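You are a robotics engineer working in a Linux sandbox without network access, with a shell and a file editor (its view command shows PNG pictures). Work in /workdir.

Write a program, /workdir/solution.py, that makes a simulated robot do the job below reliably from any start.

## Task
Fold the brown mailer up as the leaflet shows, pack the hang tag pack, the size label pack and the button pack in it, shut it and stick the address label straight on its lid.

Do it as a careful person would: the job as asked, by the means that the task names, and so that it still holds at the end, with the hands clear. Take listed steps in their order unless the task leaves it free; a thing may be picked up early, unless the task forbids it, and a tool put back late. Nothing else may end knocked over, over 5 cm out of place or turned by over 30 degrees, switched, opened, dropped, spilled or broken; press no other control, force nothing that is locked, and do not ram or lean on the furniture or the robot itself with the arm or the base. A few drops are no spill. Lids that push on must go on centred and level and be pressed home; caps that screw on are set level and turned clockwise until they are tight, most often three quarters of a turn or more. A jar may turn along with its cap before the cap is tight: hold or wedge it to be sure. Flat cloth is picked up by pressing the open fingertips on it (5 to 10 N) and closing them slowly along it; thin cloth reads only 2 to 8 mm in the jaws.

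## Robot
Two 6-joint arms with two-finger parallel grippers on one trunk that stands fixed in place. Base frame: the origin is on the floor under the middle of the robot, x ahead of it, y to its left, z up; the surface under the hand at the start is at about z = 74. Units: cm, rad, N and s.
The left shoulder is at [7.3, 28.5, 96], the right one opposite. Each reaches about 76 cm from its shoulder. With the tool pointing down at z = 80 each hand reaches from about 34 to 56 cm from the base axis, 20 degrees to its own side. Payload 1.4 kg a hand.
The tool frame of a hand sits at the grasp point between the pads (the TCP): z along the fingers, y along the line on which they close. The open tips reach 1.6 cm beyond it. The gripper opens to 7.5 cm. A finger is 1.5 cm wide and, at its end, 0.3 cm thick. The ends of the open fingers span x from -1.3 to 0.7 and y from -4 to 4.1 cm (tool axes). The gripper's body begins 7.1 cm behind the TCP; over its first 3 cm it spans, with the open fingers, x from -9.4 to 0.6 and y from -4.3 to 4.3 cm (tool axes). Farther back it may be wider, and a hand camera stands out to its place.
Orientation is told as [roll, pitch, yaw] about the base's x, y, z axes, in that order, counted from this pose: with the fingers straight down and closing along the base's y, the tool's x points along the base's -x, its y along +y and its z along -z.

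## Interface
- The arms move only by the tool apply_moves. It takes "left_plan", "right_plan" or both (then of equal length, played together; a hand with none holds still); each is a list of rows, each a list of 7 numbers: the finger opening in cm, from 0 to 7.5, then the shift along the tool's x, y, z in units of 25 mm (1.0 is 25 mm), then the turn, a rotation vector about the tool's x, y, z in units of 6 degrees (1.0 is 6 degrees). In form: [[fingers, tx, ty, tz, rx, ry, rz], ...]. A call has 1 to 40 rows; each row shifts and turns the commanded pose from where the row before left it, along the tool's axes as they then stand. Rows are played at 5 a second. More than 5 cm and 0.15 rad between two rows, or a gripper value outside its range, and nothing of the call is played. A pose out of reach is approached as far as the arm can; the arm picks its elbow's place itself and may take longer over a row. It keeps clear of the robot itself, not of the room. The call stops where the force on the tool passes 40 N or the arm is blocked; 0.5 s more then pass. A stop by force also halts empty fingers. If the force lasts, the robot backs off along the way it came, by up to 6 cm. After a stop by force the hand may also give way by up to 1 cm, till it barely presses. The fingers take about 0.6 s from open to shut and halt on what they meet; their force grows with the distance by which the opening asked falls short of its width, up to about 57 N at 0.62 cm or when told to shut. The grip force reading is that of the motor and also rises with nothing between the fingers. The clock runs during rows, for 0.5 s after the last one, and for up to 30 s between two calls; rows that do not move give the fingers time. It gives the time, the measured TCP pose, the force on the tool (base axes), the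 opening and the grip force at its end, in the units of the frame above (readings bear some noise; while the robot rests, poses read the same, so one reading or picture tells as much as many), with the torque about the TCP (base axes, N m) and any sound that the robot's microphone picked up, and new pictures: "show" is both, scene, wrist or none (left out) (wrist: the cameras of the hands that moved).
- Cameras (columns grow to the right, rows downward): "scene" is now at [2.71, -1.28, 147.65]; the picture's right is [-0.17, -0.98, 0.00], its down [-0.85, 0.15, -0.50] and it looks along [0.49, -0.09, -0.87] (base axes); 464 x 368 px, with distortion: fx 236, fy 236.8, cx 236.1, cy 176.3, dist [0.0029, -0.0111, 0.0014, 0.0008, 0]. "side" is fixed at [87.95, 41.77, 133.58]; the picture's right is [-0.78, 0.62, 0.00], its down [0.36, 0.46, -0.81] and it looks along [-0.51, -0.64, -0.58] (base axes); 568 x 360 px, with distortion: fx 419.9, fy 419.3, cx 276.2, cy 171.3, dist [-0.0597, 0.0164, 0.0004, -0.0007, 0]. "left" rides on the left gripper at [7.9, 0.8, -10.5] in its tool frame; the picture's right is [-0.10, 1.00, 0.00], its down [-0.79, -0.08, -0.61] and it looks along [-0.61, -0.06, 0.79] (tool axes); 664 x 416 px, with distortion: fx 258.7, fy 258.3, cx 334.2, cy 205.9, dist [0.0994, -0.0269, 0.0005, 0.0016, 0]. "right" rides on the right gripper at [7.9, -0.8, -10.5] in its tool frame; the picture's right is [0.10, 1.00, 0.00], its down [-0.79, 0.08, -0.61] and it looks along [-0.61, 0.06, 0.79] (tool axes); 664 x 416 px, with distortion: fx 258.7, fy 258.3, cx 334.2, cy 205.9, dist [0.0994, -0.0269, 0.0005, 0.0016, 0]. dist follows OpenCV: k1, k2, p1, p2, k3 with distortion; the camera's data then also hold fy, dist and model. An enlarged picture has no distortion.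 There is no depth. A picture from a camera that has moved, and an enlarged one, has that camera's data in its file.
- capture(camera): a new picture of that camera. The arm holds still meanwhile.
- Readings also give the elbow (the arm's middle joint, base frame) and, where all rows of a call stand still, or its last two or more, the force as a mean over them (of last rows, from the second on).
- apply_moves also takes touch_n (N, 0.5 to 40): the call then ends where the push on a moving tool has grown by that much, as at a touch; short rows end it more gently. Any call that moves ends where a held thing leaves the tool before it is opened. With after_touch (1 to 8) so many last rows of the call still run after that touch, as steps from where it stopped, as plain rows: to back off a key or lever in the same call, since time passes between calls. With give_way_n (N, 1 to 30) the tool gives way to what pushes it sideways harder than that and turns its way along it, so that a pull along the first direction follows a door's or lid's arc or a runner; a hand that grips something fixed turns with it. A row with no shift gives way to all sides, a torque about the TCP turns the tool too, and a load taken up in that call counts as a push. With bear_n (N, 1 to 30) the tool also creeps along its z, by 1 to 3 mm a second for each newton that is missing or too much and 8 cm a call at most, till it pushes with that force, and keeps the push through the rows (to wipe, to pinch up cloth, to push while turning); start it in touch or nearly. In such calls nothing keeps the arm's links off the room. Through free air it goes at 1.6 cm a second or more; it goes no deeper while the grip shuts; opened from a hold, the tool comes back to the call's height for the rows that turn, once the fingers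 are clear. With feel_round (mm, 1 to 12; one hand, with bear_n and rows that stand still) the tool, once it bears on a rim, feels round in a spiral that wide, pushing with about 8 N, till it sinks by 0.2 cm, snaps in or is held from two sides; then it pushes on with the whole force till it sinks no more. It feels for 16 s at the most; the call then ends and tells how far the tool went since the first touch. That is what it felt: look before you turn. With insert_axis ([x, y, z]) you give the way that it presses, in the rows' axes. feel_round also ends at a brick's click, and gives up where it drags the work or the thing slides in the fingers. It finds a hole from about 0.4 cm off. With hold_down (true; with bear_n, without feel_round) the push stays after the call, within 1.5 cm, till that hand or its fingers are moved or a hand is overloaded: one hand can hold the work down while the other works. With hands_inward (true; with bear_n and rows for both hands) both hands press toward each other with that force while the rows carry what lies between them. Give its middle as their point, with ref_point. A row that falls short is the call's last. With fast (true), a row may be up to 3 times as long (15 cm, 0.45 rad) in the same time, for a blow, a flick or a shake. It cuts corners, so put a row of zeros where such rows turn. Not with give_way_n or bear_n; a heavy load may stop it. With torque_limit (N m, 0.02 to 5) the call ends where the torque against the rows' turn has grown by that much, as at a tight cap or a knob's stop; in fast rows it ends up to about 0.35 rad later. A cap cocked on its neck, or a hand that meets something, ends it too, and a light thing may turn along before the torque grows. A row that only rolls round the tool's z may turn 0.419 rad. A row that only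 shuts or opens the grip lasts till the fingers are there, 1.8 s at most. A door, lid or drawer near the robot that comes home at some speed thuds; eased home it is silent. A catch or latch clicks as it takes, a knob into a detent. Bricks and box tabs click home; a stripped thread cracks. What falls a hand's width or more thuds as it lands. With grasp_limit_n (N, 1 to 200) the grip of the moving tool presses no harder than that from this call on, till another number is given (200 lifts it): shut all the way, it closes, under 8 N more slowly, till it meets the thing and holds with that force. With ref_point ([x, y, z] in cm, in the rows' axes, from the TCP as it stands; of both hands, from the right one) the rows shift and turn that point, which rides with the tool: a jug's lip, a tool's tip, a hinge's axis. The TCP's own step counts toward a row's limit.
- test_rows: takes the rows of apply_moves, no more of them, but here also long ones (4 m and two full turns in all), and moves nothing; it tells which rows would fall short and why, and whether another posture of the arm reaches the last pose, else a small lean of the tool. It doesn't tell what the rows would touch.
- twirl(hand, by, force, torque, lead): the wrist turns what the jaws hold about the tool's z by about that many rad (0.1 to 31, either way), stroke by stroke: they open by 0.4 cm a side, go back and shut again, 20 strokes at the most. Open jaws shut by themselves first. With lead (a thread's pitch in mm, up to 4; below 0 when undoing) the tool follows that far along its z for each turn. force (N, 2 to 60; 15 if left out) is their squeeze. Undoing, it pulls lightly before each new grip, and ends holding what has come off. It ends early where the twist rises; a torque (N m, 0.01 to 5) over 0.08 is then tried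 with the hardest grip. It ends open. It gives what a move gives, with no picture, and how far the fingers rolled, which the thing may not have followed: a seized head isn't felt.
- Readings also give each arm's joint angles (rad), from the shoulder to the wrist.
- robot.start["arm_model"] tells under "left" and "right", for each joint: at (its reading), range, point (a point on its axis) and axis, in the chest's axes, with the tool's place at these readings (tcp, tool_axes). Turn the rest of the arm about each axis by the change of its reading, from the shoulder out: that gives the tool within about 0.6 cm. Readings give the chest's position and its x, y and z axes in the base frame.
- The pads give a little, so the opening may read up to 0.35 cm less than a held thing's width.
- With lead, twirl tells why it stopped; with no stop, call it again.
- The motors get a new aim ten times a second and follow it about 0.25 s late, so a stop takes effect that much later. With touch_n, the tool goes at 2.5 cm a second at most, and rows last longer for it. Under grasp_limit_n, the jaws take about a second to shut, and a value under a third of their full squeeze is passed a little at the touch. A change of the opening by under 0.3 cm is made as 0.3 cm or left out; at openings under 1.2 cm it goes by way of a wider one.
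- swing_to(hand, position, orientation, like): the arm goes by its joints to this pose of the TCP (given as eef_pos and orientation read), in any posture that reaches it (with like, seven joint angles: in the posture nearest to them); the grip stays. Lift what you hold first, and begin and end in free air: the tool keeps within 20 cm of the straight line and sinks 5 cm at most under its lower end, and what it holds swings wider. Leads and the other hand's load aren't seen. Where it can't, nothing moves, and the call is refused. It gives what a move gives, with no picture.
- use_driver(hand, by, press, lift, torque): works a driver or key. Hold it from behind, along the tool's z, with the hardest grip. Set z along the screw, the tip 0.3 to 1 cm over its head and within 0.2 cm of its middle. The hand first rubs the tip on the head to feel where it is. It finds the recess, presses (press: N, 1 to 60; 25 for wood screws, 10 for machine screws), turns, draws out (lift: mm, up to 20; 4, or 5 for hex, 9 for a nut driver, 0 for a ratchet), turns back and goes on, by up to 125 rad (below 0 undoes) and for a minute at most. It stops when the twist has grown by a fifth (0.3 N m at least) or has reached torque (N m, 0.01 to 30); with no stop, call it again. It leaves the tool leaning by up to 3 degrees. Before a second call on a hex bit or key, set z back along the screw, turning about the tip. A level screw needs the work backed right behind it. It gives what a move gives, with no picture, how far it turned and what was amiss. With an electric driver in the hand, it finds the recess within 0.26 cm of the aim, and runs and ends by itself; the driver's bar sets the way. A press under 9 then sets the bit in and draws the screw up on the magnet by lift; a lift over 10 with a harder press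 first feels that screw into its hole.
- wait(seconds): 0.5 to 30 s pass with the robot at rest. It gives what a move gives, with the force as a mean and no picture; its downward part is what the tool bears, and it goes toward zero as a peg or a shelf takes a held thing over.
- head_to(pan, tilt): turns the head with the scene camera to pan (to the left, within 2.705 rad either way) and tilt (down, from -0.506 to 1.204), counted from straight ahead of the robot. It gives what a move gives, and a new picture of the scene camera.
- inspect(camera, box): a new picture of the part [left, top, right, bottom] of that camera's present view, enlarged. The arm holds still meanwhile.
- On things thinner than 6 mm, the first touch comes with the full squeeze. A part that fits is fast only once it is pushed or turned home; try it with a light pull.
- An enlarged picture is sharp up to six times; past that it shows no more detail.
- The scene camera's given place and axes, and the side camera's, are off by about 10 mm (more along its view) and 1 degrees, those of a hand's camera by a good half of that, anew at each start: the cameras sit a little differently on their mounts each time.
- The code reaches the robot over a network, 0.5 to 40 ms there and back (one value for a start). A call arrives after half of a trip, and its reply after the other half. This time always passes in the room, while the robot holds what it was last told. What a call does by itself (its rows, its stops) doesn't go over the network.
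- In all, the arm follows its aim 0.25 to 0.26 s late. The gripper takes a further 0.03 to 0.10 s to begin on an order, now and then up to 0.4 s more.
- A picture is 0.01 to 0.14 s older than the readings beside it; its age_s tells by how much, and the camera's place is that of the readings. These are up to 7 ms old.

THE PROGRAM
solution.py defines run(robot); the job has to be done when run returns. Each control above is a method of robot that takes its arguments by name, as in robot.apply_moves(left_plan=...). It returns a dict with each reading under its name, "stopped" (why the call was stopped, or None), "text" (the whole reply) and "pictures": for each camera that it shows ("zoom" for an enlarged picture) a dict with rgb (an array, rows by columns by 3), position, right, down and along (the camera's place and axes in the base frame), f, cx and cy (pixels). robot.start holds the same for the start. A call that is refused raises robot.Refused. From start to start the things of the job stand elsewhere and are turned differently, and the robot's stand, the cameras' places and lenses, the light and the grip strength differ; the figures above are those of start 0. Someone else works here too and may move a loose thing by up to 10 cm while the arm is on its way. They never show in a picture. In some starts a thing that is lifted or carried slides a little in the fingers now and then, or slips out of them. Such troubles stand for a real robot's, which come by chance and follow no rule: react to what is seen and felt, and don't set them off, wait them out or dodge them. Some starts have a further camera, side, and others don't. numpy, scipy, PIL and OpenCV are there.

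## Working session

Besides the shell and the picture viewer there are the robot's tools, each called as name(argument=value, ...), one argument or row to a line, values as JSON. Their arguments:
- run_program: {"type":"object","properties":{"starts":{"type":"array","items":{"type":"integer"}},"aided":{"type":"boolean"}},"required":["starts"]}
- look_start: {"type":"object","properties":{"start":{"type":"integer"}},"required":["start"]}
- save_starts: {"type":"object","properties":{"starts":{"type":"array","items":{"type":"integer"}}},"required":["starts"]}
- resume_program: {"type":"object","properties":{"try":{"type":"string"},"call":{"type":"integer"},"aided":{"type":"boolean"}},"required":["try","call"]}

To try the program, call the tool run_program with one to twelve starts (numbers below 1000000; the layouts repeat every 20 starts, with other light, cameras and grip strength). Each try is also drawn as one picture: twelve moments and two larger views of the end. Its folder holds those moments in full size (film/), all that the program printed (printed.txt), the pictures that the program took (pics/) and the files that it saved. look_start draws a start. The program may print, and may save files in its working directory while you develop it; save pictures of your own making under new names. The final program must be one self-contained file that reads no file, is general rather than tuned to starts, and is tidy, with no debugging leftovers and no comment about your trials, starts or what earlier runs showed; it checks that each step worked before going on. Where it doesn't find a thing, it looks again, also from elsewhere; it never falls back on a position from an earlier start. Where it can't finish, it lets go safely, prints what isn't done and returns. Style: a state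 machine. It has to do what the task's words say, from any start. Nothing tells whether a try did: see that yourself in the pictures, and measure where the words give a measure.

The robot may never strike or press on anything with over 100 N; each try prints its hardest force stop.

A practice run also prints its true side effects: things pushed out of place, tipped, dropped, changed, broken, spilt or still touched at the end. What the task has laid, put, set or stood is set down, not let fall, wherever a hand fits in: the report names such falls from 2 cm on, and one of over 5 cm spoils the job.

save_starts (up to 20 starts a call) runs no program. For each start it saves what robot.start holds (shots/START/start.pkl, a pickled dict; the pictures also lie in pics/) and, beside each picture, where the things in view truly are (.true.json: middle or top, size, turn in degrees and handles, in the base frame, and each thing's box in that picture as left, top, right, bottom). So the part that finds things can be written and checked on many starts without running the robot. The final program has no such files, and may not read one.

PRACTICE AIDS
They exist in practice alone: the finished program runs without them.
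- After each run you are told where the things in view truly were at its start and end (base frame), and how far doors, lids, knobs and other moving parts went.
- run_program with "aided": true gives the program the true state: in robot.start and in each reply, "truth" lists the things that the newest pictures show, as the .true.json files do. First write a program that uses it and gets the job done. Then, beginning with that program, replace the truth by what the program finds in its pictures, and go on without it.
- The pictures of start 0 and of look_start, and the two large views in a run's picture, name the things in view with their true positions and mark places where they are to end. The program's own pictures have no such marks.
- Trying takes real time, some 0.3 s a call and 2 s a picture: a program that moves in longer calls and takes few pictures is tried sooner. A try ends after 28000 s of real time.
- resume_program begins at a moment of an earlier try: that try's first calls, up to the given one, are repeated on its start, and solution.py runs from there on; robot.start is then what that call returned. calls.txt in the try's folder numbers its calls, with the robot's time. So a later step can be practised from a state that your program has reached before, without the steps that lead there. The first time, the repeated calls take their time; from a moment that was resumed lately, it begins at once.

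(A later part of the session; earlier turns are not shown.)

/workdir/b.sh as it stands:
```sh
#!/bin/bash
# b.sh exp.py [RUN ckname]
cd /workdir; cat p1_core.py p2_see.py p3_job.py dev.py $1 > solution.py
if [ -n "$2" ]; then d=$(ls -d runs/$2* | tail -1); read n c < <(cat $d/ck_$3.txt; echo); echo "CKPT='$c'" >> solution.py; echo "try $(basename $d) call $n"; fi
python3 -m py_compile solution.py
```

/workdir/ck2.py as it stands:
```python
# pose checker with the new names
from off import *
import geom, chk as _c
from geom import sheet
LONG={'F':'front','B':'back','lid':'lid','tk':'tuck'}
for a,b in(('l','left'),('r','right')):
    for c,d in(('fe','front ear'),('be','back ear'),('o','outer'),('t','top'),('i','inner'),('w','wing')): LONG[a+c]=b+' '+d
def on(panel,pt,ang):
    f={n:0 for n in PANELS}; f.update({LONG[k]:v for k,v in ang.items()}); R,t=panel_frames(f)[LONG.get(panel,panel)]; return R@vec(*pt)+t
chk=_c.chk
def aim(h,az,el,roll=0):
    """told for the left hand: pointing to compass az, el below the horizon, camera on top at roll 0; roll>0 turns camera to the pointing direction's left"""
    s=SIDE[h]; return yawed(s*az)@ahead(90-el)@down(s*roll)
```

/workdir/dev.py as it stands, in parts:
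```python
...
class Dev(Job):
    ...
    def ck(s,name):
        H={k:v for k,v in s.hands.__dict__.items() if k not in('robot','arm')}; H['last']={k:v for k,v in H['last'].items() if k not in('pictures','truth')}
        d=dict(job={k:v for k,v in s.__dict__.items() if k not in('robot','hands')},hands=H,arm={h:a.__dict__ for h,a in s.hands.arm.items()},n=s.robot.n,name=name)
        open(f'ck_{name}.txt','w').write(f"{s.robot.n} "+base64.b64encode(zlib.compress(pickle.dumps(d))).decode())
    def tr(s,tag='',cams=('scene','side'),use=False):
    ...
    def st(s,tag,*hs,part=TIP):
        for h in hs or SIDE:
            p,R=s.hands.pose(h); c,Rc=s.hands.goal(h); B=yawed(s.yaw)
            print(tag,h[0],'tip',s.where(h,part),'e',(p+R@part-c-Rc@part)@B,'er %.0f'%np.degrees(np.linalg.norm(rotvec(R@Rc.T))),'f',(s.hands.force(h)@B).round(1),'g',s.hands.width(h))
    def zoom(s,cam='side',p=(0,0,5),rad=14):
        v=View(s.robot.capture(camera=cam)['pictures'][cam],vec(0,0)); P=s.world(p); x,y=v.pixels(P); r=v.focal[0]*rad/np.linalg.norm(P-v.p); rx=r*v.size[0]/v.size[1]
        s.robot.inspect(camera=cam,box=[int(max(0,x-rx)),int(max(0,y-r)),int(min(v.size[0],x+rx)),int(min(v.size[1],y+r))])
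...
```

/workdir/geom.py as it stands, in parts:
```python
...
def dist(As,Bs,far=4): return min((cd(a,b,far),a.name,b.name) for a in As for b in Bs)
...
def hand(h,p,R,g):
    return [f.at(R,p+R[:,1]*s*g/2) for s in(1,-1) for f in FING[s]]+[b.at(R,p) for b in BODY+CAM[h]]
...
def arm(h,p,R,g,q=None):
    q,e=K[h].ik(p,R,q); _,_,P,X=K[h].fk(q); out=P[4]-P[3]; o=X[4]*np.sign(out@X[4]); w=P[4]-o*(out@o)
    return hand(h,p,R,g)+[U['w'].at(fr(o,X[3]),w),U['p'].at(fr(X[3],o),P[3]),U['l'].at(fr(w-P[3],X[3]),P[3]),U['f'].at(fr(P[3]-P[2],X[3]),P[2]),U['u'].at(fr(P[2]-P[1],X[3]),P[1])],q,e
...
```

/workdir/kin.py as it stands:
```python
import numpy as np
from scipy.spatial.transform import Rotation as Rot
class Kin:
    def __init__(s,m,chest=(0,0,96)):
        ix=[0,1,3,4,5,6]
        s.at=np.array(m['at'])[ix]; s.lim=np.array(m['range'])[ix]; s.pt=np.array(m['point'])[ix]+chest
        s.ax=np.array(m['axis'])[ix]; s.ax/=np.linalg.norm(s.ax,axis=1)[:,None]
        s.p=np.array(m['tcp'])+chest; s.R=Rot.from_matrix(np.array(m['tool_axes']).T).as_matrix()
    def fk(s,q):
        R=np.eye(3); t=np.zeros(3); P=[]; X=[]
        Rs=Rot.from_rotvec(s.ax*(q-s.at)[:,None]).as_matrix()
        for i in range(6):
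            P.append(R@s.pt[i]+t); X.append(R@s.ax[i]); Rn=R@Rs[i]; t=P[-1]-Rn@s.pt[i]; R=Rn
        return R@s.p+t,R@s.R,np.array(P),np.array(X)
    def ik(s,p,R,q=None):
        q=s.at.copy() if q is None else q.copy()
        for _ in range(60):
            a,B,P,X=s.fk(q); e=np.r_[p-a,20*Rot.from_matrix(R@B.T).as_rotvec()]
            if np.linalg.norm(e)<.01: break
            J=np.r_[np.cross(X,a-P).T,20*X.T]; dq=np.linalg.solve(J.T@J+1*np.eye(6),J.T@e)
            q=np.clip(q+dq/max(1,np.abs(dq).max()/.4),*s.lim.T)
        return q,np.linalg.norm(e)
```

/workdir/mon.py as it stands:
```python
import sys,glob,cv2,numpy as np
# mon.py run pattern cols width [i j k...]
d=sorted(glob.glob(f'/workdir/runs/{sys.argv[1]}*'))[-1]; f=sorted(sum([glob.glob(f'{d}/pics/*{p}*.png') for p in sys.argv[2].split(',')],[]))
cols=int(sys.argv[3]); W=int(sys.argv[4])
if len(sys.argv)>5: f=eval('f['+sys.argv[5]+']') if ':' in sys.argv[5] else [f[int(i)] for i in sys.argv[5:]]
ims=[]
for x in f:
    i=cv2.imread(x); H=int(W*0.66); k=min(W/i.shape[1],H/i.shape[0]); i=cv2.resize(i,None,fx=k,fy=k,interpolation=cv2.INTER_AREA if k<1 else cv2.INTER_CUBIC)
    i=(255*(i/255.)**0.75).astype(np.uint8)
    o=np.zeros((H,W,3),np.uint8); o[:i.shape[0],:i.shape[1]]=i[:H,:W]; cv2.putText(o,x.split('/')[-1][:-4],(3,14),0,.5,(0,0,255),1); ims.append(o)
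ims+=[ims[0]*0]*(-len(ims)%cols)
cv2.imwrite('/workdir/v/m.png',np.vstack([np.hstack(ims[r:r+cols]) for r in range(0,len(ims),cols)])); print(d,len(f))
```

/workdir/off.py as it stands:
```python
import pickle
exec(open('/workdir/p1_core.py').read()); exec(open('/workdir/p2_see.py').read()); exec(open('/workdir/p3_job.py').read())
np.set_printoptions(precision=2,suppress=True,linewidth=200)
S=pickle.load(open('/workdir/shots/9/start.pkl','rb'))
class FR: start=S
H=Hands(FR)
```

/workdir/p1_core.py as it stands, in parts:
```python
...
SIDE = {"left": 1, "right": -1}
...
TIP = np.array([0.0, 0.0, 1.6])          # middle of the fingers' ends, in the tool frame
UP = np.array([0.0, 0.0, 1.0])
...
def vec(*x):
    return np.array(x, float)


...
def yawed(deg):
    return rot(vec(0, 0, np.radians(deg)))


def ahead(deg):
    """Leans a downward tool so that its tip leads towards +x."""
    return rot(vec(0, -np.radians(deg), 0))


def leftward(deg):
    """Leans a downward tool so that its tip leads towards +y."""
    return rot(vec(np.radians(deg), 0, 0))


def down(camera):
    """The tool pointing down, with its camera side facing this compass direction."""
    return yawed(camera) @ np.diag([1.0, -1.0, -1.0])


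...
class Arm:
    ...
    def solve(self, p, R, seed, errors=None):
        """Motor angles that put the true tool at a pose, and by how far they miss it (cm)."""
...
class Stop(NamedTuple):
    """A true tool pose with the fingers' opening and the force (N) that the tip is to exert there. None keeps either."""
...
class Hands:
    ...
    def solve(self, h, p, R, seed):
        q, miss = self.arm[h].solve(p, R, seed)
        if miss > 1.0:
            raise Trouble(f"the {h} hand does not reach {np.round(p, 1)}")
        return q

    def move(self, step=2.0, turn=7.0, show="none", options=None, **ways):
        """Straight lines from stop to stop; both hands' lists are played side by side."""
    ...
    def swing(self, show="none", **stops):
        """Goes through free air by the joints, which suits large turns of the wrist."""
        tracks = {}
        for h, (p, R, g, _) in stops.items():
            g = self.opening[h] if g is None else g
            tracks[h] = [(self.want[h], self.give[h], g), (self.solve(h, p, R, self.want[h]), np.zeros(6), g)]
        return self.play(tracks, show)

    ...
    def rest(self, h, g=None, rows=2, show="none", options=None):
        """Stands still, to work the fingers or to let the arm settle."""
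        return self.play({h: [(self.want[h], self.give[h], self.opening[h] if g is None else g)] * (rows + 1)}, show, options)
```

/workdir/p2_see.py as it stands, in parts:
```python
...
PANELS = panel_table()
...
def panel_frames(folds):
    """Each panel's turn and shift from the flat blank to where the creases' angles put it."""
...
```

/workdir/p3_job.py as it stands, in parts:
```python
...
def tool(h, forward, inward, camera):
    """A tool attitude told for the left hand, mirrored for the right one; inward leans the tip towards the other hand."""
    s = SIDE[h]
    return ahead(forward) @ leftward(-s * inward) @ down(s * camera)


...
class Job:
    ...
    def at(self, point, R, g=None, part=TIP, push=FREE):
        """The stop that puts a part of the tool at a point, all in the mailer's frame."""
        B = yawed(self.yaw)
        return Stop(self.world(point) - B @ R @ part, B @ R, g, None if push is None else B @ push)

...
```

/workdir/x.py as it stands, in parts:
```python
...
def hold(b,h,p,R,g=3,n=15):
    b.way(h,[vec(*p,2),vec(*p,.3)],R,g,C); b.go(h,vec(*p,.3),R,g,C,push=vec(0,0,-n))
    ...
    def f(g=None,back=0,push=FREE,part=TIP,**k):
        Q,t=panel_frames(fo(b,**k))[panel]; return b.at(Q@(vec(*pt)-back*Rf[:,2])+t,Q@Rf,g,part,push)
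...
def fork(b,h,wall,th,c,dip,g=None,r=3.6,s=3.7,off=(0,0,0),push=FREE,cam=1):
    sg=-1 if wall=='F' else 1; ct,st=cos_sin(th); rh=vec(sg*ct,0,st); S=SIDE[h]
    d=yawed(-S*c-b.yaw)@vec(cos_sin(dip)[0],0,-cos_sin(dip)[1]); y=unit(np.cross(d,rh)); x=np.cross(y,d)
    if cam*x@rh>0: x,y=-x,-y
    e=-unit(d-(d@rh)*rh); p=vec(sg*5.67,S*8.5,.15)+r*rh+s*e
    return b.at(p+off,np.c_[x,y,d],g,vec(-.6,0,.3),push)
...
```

resume_program(
  try="022_start9",
  call=48,
  aided=true,
)

```text
start 9: the program ran to its end; ended at 123 s after 37 calls; force stops 0; side effects: parcel left inner is still touched; picture: runs/043_start9/film.png
truly, at the start (base frame, cm): brown mailer middle [39.2, 0.7, 74.1], turned -84.0 degrees; hang tag pack middle [48.7, -31.8, 74.8], turned 155.0 degrees; brown mailer inside top [39.6, 0.7, 74.3], turned -84.0 degrees; size label pack middle [55.3, -17.5, 74.8], turned -117.0 degrees; button pack middle [30.2, -20.9, 74.8], turned -93.0 degrees; address label middle [50.1, 25.4, 81.5], turned -56.0 degrees; brown mailer left front ear middle [29.4, 10.7, 74.1], turned to -0.0 degrees (shut 90.0, open 0.0); brown mailer left outer wall middle [37.9, 12.6, 74.1], turned to -0.0 degrees (shut 90.0, open 0.0); brown mailer left wall top middle [37.5, 16.1, 74.1], turned to 0.0 degrees (shut 90.0, open 0.0); brown mailer right inner wall middle [41.2, -18.1, 74.1], turned to 0.0 degrees (shut 90.0, open 0.0); brown mailer front wall middle [30.4, -0.2, 74.1], turned to 0.0 degrees (shut 90.0, open 0.0); brown mailer left inner wall middle [37.1, 19.5, 74.1], turned to 0.0 degrees (shut 90.0, open 0.0); brown mailer right front ear middle [31.7, -11.2, 74.1], turned to -0.0 degrees (shut 90.0, open 0.0); brown mailer right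 wall top middle [40.8, -14.7, 74.1], turned to 0.0 degrees (shut 90.0, open 0.0); brown mailer right outer wall middle [40.4, -11.2, 74.1], turned to -0.0 degrees (shut 90.0, open 0.0); brown mailer left back ear middle [46.6, 12.5, 74.1], turned to 0.0 degrees (shut 90.0, open 0.0)
truly, at the end (base frame, cm): brown mailer middle [39.2, 1.1, 74.2], turned -83.0 degrees; hang tag pack middle [48.7, -31.8, 74.8], turned 155.0 degrees; brown mailer inside top [39.6, 1.2, 74.3], turned -83.0 degrees; size label pack middle [55.3, -17.5, 74.8], turned -117.0 degrees; button pack middle [30.2, -20.9, 74.8], turned -93.0 degrees; address label middle [50.1, 25.4, 81.5], turned -56.0 degrees; brown mailer left inner wall middle [37.0, 19.9, 74.1], turned to 0.5 degrees (shut 90.0, open 0.0); brown mailer left wall top middle [37.4, 16.5, 74.1], turned to -0.4 degrees (shut 90.0, open 0.0); brown mailer right inner wall middle [41.5, -17.6, 74.2], turned to -0.0 degrees (shut 90.0, open 0.0); brown mailer left outer wall middle [37.8, 13.1, 74.1], turned to -0.0 degrees (shut 90.0, open 0.0); brown mailer right wall top middle [41.1, -14.2, 74.2], turned to -0.0 degrees (shut 90.0, open 0.0); brown mailer right outer wall middle [40.7, -10.8, 74.2], turned to 0.1 degrees (shut 90.0, open 0.0); brown mailer right back ear middle [49.1, -8.6, 75.1], turned to 22.2 degrees (shut 90.0, open 0.0); brown mailer left back ear middle [46.5, 13.1, 74.2], turned to 0.4 degrees (shut 90.0, open 0.0); brown mailer left front ear middle [29.3, 11.0, 74.2], turned to 0.0 degrees (shut 90.0, open 0.0); brown mailer right front ear middle [32.0, -10.8, 74.2], turned to 0.1 degrees (shut 90.0, open 0.0)
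truly, parts that move: brown mailer left front ear turns from 90 (shut) to 0 (open) degrees: -0 at the start, -0 to -0 on the way, 0 at the end; brown mailer left outer wall turns from 90 (shut) to 0 (open) degrees: -0 at the start, -0 to -0 on the way, -0 at the end; brown mailer left wall top turns from 90 (shut) to 0 (open) degrees: 0 at the start, -0.4 to 0 on the way, -0.4 at the end; brown mailer right inner wall turns from 90 (shut) to 0 (open) degrees: 0 at the start, 0 to 0 on the way, -0 at the end; brown mailer front wall turns from 90 (shut) to 0 (open) degrees: 0 at the start, 0 to 0 on the way, 0 at the end; brown mailer left inner wall turns from 90 (shut) to 0 (open) degrees: 0 at the start, 0 to 0.5 on the way, 0.5 at the end; brown mailer right front ear turns from 90 (shut) to 0 (open) degrees: -0 at the start, -0 to 0.1 on the way, 0.1 at the end; brown mailer right wall top turns from 90 (shut) to 0 (open) degrees: 0 at the start, 0 to 0 on the way, -0 at the end
shut r tip [ 7.97 -6.89  0.15] e [-0.33  0.04 -0.15] er 1 f [  0.1  -0.5 -17.6] g 7.04
turned r tip [ 7.94 -7.07  0.18] e [-0.03  0.1  -0.22] er 2 f [ -0.5  -0.6 -16.4] g 6.3
>>  ([39.2, 0.6, 74.2], 6.0, 0) rbe=24
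>>  ([39.2, 0.6, 74.2], 6.0, 0) rbe=6
shut r tip [ 7.68 -6.99  0.16] e [-0.63  0.1  -0.13] er 1 f [  0.3  -0.6 -18.1] g 6.72
turned r tip [ 7.61 -7.36  0.25] e [-0.06 -0.02 -0.31] er 1 f [ -0.2  -0.1 -16.7] g 5.47
>>  ([39.1, 0.7, 74.2], 6.0, 0) rbe=50
>> pried ([39.1, 0.9, 74.1], 6.0, 0) rbe=21
>> in ([39.2, 1.1, 74.2], 7.0, 0) rbe=29
grip r tip [ 10.4  -12.82   2.15] e [ 1.56 -2.37  0.82] er 4 f [-0.1  6.7 -3.4] g 0.0
45 r tip [  6.66 -10.89   2.89] e [ 0.09 -0.18 -0.13] er 0 f [ 0.1  0.3 -0.1] g 0.0
>>  ([39.2, 1.1, 74.2], 7.0, 0) rbe=22
90 r tip [  5.05 -11.6    2.27] e [-0.   -0.14 -0.22] er 0 f [ 0.2 -0.   0.2] g 0.0
>>  ([39.2, 1.1, 74.2], 7.0, 0) rbe=22
135 r tip [  4.6  -11.66   2.43] e [ 0.14 -0.08  0.26] er 0 f [ 1.1  1.1 -1.5] g 0.0
>>  ([39.2, 1.1, 74.2], 7.0, 0) rbe=22
155 r tip [  4.23 -11.55   2.41] e [ 0.1  -0.13  0.19] er 0 f [ 1.7  0.9 -1.2] g 0.0
>>  ([39.2, 1.1, 74.2], 7.0, 0) rbe=22
>> rel ([39.2, 1.1, 74.2], 7.0, 0) rbe=22
```

```bash
cd /workdir && ls runs/043_start9/pics | grep png | tail -12 | tr '\n' ' '; python3 mon.py 043 right 2 700 -2:
```

```text
069_right.png 072_right.png 079_right.png 084_right.png 090_right.png 094_side.png 096_side.png 098_side.png 101_side.png 105_scene.png 106_side.png /workdir/runs/043_start9 2
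```

View /workdir/v/m.png

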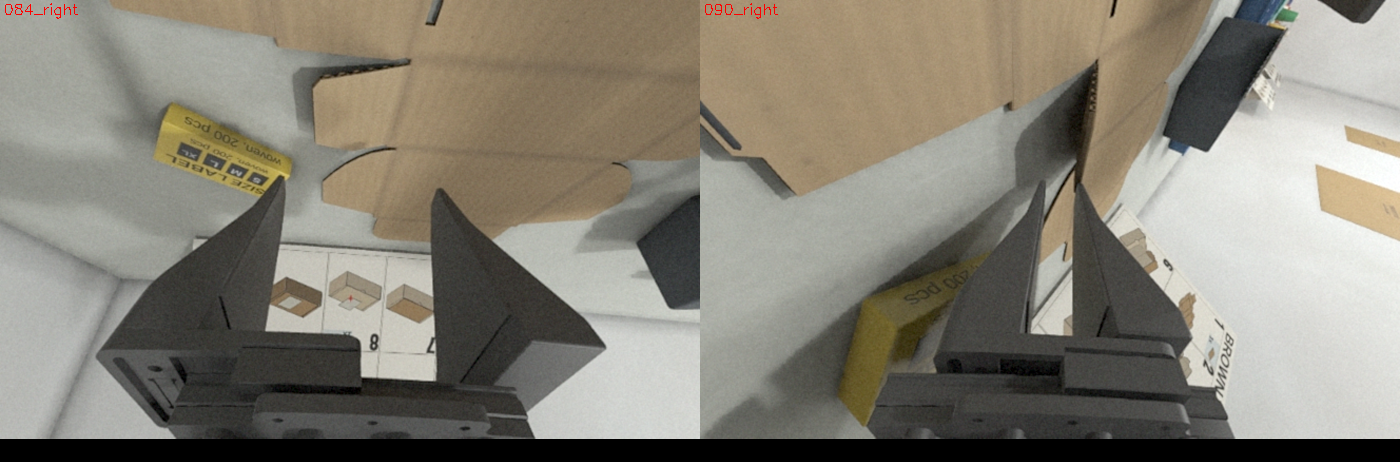

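```bash
cd /workdir && cat >> xl.py <<'E'
def take(b,h,stop,out,g=4.2,under=.7,away=4.5):
    """slides open fingers over a raised edge, the lower one `under` below the final pinch line"""
    H=b.hands; y=stop.R[:,1]*np.sign(stop.R[2,1]); o=yawed(b.yaw)@vec(*out,0); p=stop.p+y*(g/2-under)
    H.swing(**{h:Stop(p+o*away+(0,0,5),stop.R,g)}); H.move(**{h:[Stop(p+o*away+(0,0,.7),stop.R,g),Stop(p+o*(away-1),stop.R,g),Stop(p,stop.R,g)]}); b.st('in',h)
    H.move(**{h:[Stop(stop.p+y*(x/2-under),stop.R,x) for x in(3,2)]+[Stop(stop.p,stop.R,1.3)]})
E
cat > x1.py <<'E'
def run(robot):
    b=Dev(robot); H=b.hands; h='right'
    RL=tool('left',0,30,90)
    H.swing(left=b.at((0,18.5,5),RL,7.5,C)); hold(b,'left',(0,18.5),RL,7.5,18)
    take(b,h,fork(b,h,'B',0,88,34),(0,-1)); b.tr('in',[h])
    H.rest(h,0.1,1); b.st('grip',h); b.ck('bgrip')
    T=[0,45,90,130,155]; f=lambda a,**k: fork(b,h,'B',a,np.interp(a,T,[88,85,85,72,60]),np.interp(a,T,[34,34,37,35,33]),**k)
    for A in ([15,30,45],[60,75,90],[105,120,135],[145,155]):
        H.move(right=[f(a) for a in A]); b.st(str(A[-1]),h); b.tr('',['side']); b.zoom(p=(3,-8,5),rad=14)
    H.move(right=[f(a) for a in (145,130,115,100,85)])
    H.rest(h,2,1); H.move(right=f(85,off=(0,-7,1))); b.tr('rel',use=True); b.ck('B')
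E
cat xl.py x1.py > x.py; ./b.sh x.py 043 bear
```

```text
try 043_start9 call 66
```

resume_program(
  try="043_start9",
  call=66,
  aided=true,
)

```text
start 9: the program ran to its end; ended at 126 s after 29 calls; force stops 0; side effects: parcel left inner is still touched; picture: runs/044_start9/film.png
truly, at the start (base frame, cm): brown mailer middle [39.2, 0.7, 74.1], turned -84.0 degrees; hang tag pack middle [48.7, -31.8, 74.8], turned 155.0 degrees; brown mailer inside top [39.6, 0.7, 74.3], turned -84.0 degrees; size label pack middle [55.3, -17.5, 74.8], turned -117.0 degrees; button pack middle [30.2, -20.9, 74.8], turned -93.0 degrees; address label middle [50.1, 25.4, 81.5], turned -56.0 degrees; brown mailer left front ear middle [29.4, 10.7, 74.1], turned to -0.0 degrees (shut 90.0, open 0.0); brown mailer left outer wall middle [37.9, 12.6, 74.1], turned to -0.0 degrees (shut 90.0, open 0.0); brown mailer left wall top middle [37.5, 16.1, 74.1], turned to 0.0 degrees (shut 90.0, open 0.0); brown mailer right inner wall middle [41.2, -18.1, 74.1], turned to 0.0 degrees (shut 90.0, open 0.0); brown mailer front wall middle [30.4, -0.2, 74.1], turned to 0.0 degrees (shut 90.0, open 0.0); brown mailer left inner wall middle [37.1, 19.5, 74.1], turned to 0.0 degrees (shut 90.0, open 0.0); brown mailer right front ear middle [31.7, -11.2, 74.1], turned to -0.0 degrees (shut 90.0, open 0.0); brown mailer right wall top middle [40.8, -14.7, 74.1], turned to 0.0 degrees (shut 90.0, open 0.0); brown mailer right outer wall middle [40.4, -11.2, 74.1], turned to -0.0 degrees (shut 90.0, open 0.0); brown mailer left back ear middle [46.6, 12.5, 74.1], turned to 0.0 degrees (shut 90.0, open 0.0)
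truly, at the end (base frame, cm): brown mailer middle [38.3, 1.2, 74.2], turned -86.0 degrees; hang tag pack middle [48.7, -31.8, 74.8], turned 155.0 degrees; brown mailer inside top [38.7, 1.3, 74.3], turned -86.0 degrees; size label pack middle [55.3, -17.5, 74.8], turned -117.0 degrees; button pack middle [30.2, -20.9, 74.8], turned -93.0 degrees; address label middle [50.1, 25.4, 81.5], turned -56.0 degrees; brown mailer left inner wall middle [37.0, 20.1, 74.1], turned to 0.4 degrees (shut 90.0, open 0.0); brown mailer left wall top middle [37.2, 16.7, 74.1], turned to -0.4 degrees (shut 90.0, open 0.0); brown mailer left outer wall middle [37.5, 13.2, 74.2], turned to -0.0 degrees (shut 90.0, open 0.0); brown mailer right inner wall middle [39.6, -17.6, 74.3], turned to 0.2 degrees (shut 90.0, open 0.0); brown mailer right wall top middle [39.4, -14.2, 74.2], turned to 0.2 degrees (shut 90.0, open 0.0); brown mailer right back ear middle [45.4, -9.3, 77.1], turned to 3.2 degrees (shut 90.0, open 0.0); brown mailer left back ear middle [44.3, 12.7, 77.0], turned to -6.6 degrees (shut 90.0, open 0.0); brown mailer right outer wall middle [39.1, -10.7, 74.2], turned to 0.7 degrees (shut 90.0, open 0.0); brown mailer left front ear middle [28.9, 11.6, 74.3], turned to 1.1 degrees (shut 90.0, open 0.0); brown mailer right lid wing middle [49.0, -7.8, 85.2], turned to -30.5 degrees (shut 90.0, open 0.0)
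truly, parts that move: brown mailer left front ear turns from 90 (shut) to 0 (open) degrees: -0 at the start, -0 to 5 on the way, 1.1 at the end; brown mailer left outer wall turns from 90 (shut) to 0 (open) degrees: -0 at the start, -5.3 to 9.5 on the way, -0 at the end; brown mailer left wall top turns from 90 (shut) to 0 (open) degrees: 0 at the start, -0.6 to 1.5 on the way, -0.4 at the end; brown mailer right inner wall turns from 90 (shut) to 0 (open) degrees: 0 at the start, 0 to 0.2 on the way, 0.2 at the end; brown mailer front wall turns from 90 (shut) to 0 (open) degrees: 0 at the start, 0 to 0 on the way, 0 at the end; brown mailer left inner wall turns from 90 (shut) to 0 (open) degrees: 0 at the start, 0 to 2.4 on the way, 0.4 at the end; brown mailer right front ear turns from 90 (shut) to 0 (open) degrees: -0 at the start, -0 to -0 on the way, 0 at the end; brown mailer right wall top turns from 90 (shut) to 0 (open) degrees: 0 at the start, 0 to 0.2 on the way, 0.2 at the end
in r tip [ 8.88 -9.67  2.44] e [ 0.04 -0.03 -0.18] er 0 f [ 0.  -0.2  0.1] g 4.19
>> in ([39.1, 0.9, 74.2], 6.0, 0) rbe=29
grip r tip [  8.79 -10.28   1.66] e [-0.05  0.15  0.19] er 0 f [-0.4 -0.3  0.2] g 0.22
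45 r tip [  7.19 -10.07   4.6 ] e [0.63 0.64 1.57] er 4 f [-0.4 -1.1 -3.9] g 0.22
>>  ([39.1, 1.0, 75.1], 6.0, 6) lfe=4 lbe=1 rbe=27 lo=4
90 r tip [  5.42 -10.59   4.36] e [0.36 0.86 1.87] er 5 f [ 2.  -0.2 -6.8] g 0.22
>>  ([39.1, 0.9, 75.0], 6.0, 5) lfe=5 lbe=-6 rbe=11 lo=5
135 r tip [  4.43 -10.33   5.26] e [-0.02  1.25  3.09] er 9 f [ 13.7   7.3 -17.9] g 0.22
>>  ([39.1, 1.1, 75.6], 6.0, 9) lbe=-12 lo=10 ro=-4 lw=-43 rw=-11
155 r tip [  3.28 -10.8    2.88] e [-0.85  0.62  0.67] er 9 f [13.   3.7 -9.4] g 0.32
>>  ([38.0, 1.1, 74.2], 3.0, 1) lbe=-18 rbe=-20 lw=-17 rw=-62
>> rel ([38.3, 1.2, 74.2], 4.0, 0) lfe=1 lbe=-7 rbe=3 ro=1 rw=-30
```

```bash
cd /workdir && python3 mon.py 044 zoom,right,scene 3 520 -6:
```

```text
/workdir/runs/044_start9 6
```

View /workdir/v/m.png

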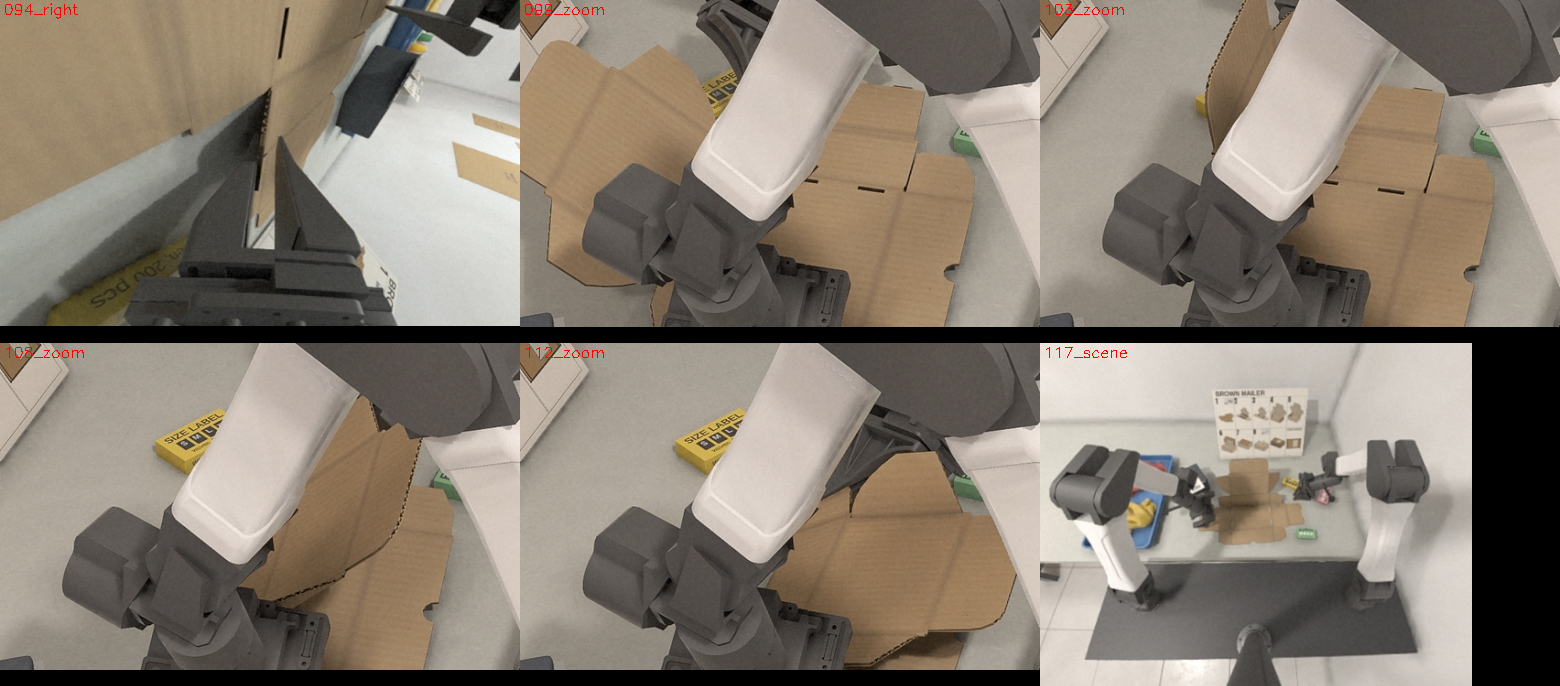

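```bash
cd /workdir
cat > t3.py <<'E'
from ck2 import *
def riding(h,panel,pt,psi,cam,ang):
    """tool along -outward of a side flap, tilted psi towards the crease side; cam=+1: camera to -u (flat)"""
    S=SIDE[h]; f={n:0 for n in PANELS}; f.update({LONG[k]:v for k,v in ang.items()}); Q,t=panel_frames(f)[LONG[panel]]
    d=yawed(-S*psi)@vec(0,-S,0); x=np.cross(UP,d); x*=-cam*np.sign(x[0]); return Q@vec(pt[0],S*pt[1],.15)+t,Q@np.c_[x,np.cross(d,x),d]
def margin(h,c,yaw,p,R,part=TIP):
    B=yawed(yaw); q,m=H.arm[h].solve(vec(*c,74)+B@(p-R@part),B@R,H.want[h]); d=np.abs(H.arm[h].limits-q[:,None]).min(1)
    return '  --- ' if m>.05 else f' j{d.argmin()}:{d.min():.1f}'
if __name__=='__main__':
 SCH=[(0,0,32),(25,0,20),(50,0,10),(90,0,0),(130,-10,-8),(150,-20,-14),(167,-26,-20)]
 for c,yaw in(((30,0),0),((35,0),0),((39,0),0),((42,3),0),((36,-10),0),((35,0),-15),((39,0),-15),((42,3),-15),((36,-10),-15)):
  for psi in(-10,5):
    print(c,yaw,psi,''.join(margin('right',c,yaw,*riding('right','rw',(19,10.3),psi,1,dict(B=a,lid=l,rw=w))) for a,l,w in SCH),'| pry',
      [''.join(margin('right',c,yaw,vec(18.5,-6,.3),leftward(-l)@ahead(s)@down(180),vec(.6,3.75,1.6)) for l in(0,36)) for s in(25,40)] if psi>0 else '')
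 ims=[]
 for a,l,w in SCH:
    ang=dict(B=a,lid=l,rw=w); chk(str(a),ang,L=((0,18.5,.3),tool('left',0,40,90),7.5),R=(*riding('right','rw',(19,10.3),5,1,ang),.3),c=(37,0,74),ims=ims,views=((215,20),),skip=('rw','li'))
E
python3 t3.py
```

```text
(30, 0) 0 -10  j4:0.6 j4:0.4  ---   ---   ---   ---   ---  | pry 
(30, 0) 0 5  j4:0.5 j4:0.3 j4:0.2 j4:0.1 j5:0.1  ---   ---  | pry [' j3:1.2 j3:0.5', ' j2:1.1 j4:0.7']
(35, 0) 0 -10  j4:0.6 j4:0.4 j3:0.0  ---   ---   ---   ---  | pry 
(35, 0) 0 5   ---  j4:0.3 j4:0.2 j4:0.1  ---   ---   ---  | pry [' j3:1.1  --- ', ' j4:1.2 j4:0.7']
(39, 0) 0 -10  j4:0.6 j4:0.4 j3:0.2  ---   ---   ---   ---  | pry 
(39, 0) 0 5   ---  j4:0.3 j4:0.2 j4:0.1  ---   ---   ---  | pry [' j3:0.9  --- ', ' j1:1.1 j4:0.7']
(42, 3) 0 -10  j2:0.4 j4:0.4 j3:0.3  ---   ---   ---   ---  | pry 
(42, 3) 0 5   ---  j4:0.4 j4:0.2 j4:0.1 j4:0.1  ---   ---  | pry [' j2:0.3  --- ', ' j1:1.0  --- ']
(36, -10) 0 -10  j4:0.5 j4:0.2  ---   ---   ---   ---   ---  | pry 
(36, -10) 0 5   ---  j3:0.3 j3:0.1  ---   ---   ---   ---  | pry [' j1:1.2 j3:0.8', ' j2:1.2 j4:0.8']
(35, 0) -15 -10  j4:0.7 j3:0.5  ---   ---   ---   ---  j4:0.1 | pry 
(35, 0) -15 5  j4:0.5 j4:0.4 j4:0.3 j3:0.3 j3:0.1 j2:0.1 j2:0.0 | pry [' j3:1.2 j3:0.1', ' j4:1.1 j4:0.6']
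(39, 0) -15 -10  j4:0.7 j4:0.6  ---   ---   ---   ---  j5:0.0 | pry 
(39, 0) -15 5  j4:0.5 j4:0.4 j4:0.3 j4:0.3 j2:0.3 j2:0.2 j2:0.2 | pry [' j3:1.1  --- ', ' j4:1.1 j4:0.6']
(42, 3) -15 -10  j4:0.7 j4:0.6 j3:0.1  ---   ---   ---  j4:0.2 | pry 
(42, 3) -15 5  j4:0.6 j4:0.5 j4:0.4 j4:0.4 j3:0.3 j2:0.4 j2:0.3 | pry [' j3:0.9  --- ', ' j4:1.1  --- ']
(36, -10) -15 -10  j4:0.6 j4:0.3  ---   ---   ---   ---   ---  | pry 
(36, -10) -15 5  j4:0.5 j4:0.3 j4:0.2 j4:0.1  ---   ---   ---  | pry [' j3:1.3 j3:0.6', ' j2:1.0 j4:0.7']
0 | l ik0.0 j5:0.62 box4.3(fin,lbe) pl7.9 z3.6 | r ik2.2 j3:0.44 box4.8(fin,lid) pl6.1 z1.9 | LR 28.3(mount,tip)
25 | l ik0.0 j5:0.62 box4.3(fin,lfe) pl7.9 z3.6 | r ik0.0 j4:0.34 box4.5(fin,lid) pl6.4 z5.5 | LR 27.7(mount,tip)
50 | l ik0.0 j5:0.62 box4.3(fin,lfe) pl7.9 z3.6 | r ik0.0 j4:0.18 box4.9(fin,lid) pl6.9 z4.2 | LR 26.8(mount,tip)
90 | l ik0.0 j5:0.62 box3.0(mount,lw) pl7.9 z3.6 | r ik0.0 j4:0.07 box4.3(cam,ri) pl7.8 z4.5 | LR 26.2(mount,tip)
130 | l ik0.0 j5:0.62 box3.1(mount,lw) pl7.9 z3.6 | r ik1.0 j5:0.00 box4.1(cam,ri) pl8.1 z4.4 | LR 26.2(mount,tip)
150 | l ik0.0 j5:0.62 box3.5(mount,lw) pl7.9 z3.6 | r ik6.9 j5:0.00 box4.0(cam,ri) pl8.0 z4.3 | LR 26.1(mount,tip)
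167 | l ik0.0 j5:0.62 box4.3(fin,lfe) pl7.9 z3.6 | r ik9.2 j5:0.00 box4.4(cam,ri) pl7.5 z4.7 | LR 26.0(mount,tip)
```

```bash
cd /workdir && cat > t4.py <<'E'
from t3 import *
import geom
def lowest(p,R,h='right'):
    return min(o.V[:,2].min() for o in geom.hand(h,p-R@TIP,R,.3) if o.name not in('tip','fin'))
def ear(h,wall,th,phi,psi,cam,r,s):
    sg=-1 if wall=='F' else 1; e=h[0]+('fe' if wall=='F' else 'be')
    return riding(h,e,(sg*(5.67+r),8.5+s),psi*sg,cam*sg,{wall:th,e:phi})
if __name__=='__main__':
 ST={'B1':('right','B',10,1,3,2.8,[(0,35),(30,33),(50,38),(65,55)]),
  'B2':('right','B',31,1,3.7,3.2,[(29,30),(60,15),(90,2),(120,-5),(140,-13),(155,-20),(165,-25)]),
  'F1':('right','F',5,-1,4,2.8,[(0,35),(30,38),(50,50),(62,65)]),
  'F2':('right','F',33,1,3,2.8,[(28,25),(60,12),(90,2),(120,-5),(150,-16),(168,-26)])}
 for k in('F1','F2'): ST[k+'L']=('left',)+ST[k][1:]
 for k,(h,w,psi,cam,r,s,sch) in ST.items():
  P=[ear(h,w,a,f,psi,cam,r,s) for a,f in sch]
  print(k,'low',np.array([lowest(*p,h) for p in P]),'compass',np.array([np.degrees(np.arctan2(p[1][1,2],p[1][0,2])) for p in P]).round())
  for c,yaw in(((35,0),-12),((38,0),-12),((42,0),-12),((36,-6),-15),((38,0),0)):
    B=yawed(yaw); pl=min(geom.dist(geom.arm(h,vec(*c,74)+B@(p-R@TIP),B@R,.3)[0],geom.PLAT)[0] for p,R in P[:2])
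    print('   ',c,yaw,''.join(margin(h,c,yaw,*p) for p in P),'plat %.1f'%pl)
E
python3 t4.py
```

```text
B1 low [2.04 4.21 2.62 1.61] compass [102.  82.  66.  41.]
    (35, 0) -12  j4:0.6 j4:0.7 j2:0.5 j2:0.3 plat 6.9
    (38, 0) -12  j4:0.6 j4:0.7 j2:0.6 j2:0.4 plat 6.7
    (42, 0) -12  j4:0.6 j4:0.7 j2:0.8 j2:0.5 plat 6.5
    (36, -6) -15  j4:0.6 j4:0.6 j2:0.4 j2:0.2 plat 6.8
    (38, 0) 0  j3:0.5 j4:0.6 j4:0.7 j2:0.5 plat 6.3
B2 low [5.2  3.37 2.06 2.55 3.59 2.95 2.66] compass [108.  95.  88.  77.  72.  67.  63.]
    (35, 0) -12  j4:0.6 j4:0.6 j2:0.6 j2:0.3 j2:0.2  ---   ---  plat 7.0
    (38, 0) -12  j4:0.6 j4:0.6 j4:0.6 j2:0.4 j2:0.3 j3:0.1  ---  plat 6.8
    (42, 0) -12  j4:0.6 j4:0.6 j4:0.6 j2:0.6 j2:0.4 j3:0.3 j3:0.2 plat 6.5
    (36, -6) -15  j4:0.6 j4:0.6 j4:0.6 j2:0.3 j2:0.1  ---   ---  plat 7.0
    (38, 0) 0  j3:0.3 j4:0.6 j4:0.5 j5:0.6 j5:0.3 j5:0.1 j5:0.0 plat 6.3
F1 low [2.98 1.37 0.71 0.04] compass [ 84. 106. 130. 151.]
    (35, 0) -12  j2:0.1 j2:0.5 j4:0.6 j3:0.3 plat -4.1
    (38, 0) -12  j2:0.2 j4:0.6 j4:0.6 j3:0.2 plat -2.6
    (42, 0) -12  j2:0.4 j4:0.6 j4:0.6  ---  plat 1.4
    (36, -6) -15  j2:0.1 j2:0.5 j4:0.7 j3:0.2 plat -4.1
    (38, 0) 0  j2:0.5 j4:0.6 j3:0.4  ---  plat 1.6
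F2 low [3.8  3.53 1.95 1.59 2.5  1.58] compass [ 68.  82.  92. 104. 114. 121.]
    (35, 0) -12   ---   ---  j2:0.2 j4:0.5 j4:0.5 j4:0.5 plat -3.8
    (38, 0) -12   ---  j2:0.1 j2:0.3 j4:0.5 j4:0.5 j4:0.5 plat -2.1
    (42, 0) -12  j2:0.1 j2:0.2 j2:0.5 j4:0.5 j4:0.5 j4:0.5 plat 0.3
    (36, -6) -15   ---   ---  j2:0.2 j4:0.5 j4:0.5 j4:0.5 plat -4.1
    (38, 0) 0  j2:0.0 j2:0.3 j4:0.6 j4:0.5 j4:0.5 j3:0.3 plat 0.8
F1L low [2.98 1.37 0.71 0.04] compass [ -84. -106. -130. -151.]
    (35, 0) -12  j4:0.6 j4:0.7 j3:0.1  ---  plat 3.4
    (38, 0) -12  j4:0.6 j3:0.6 j3:0.0  ---  plat 6.4
    (42, 0) -12  j4:0.6 j3:0.4  ---   ---  plat 6.5
    (36, -6) -15  j4:0.6 j4:0.6 j3:0.0  ---  plat 5.7
    (38, 0) 0  j2:0.5 j4:0.6 j3:0.4  ---  plat 1.6
F2L low [3.8  3.53 1.95 1.59 2.5  1.58] compass [ -68.  -82.  -92. -104. -114. -121.]
    (35, 0) -12   ---  j5:0.1 j5:0.4 j4:0.6 j3:0.2 j3:0.0 plat 2.6
    (38, 0) -12   ---  j5:0.0 j5:0.3 j3:0.5 j3:0.1  ---  plat 5.2
    (42, 0) -12   ---  j5:0.0 j5:0.3 j3:0.3  ---   ---  plat 7.7
    (36, -6) -15  j5:0.0 j5:0.3 j4:0.5 j4:0.5 j3:0.2  ---  plat 4.6
    (38, 0) 0  j2:0.0 j2:0.3 j4:0.6 j4:0.5 j4:0.5 j3:0.3 plat 0.8
```

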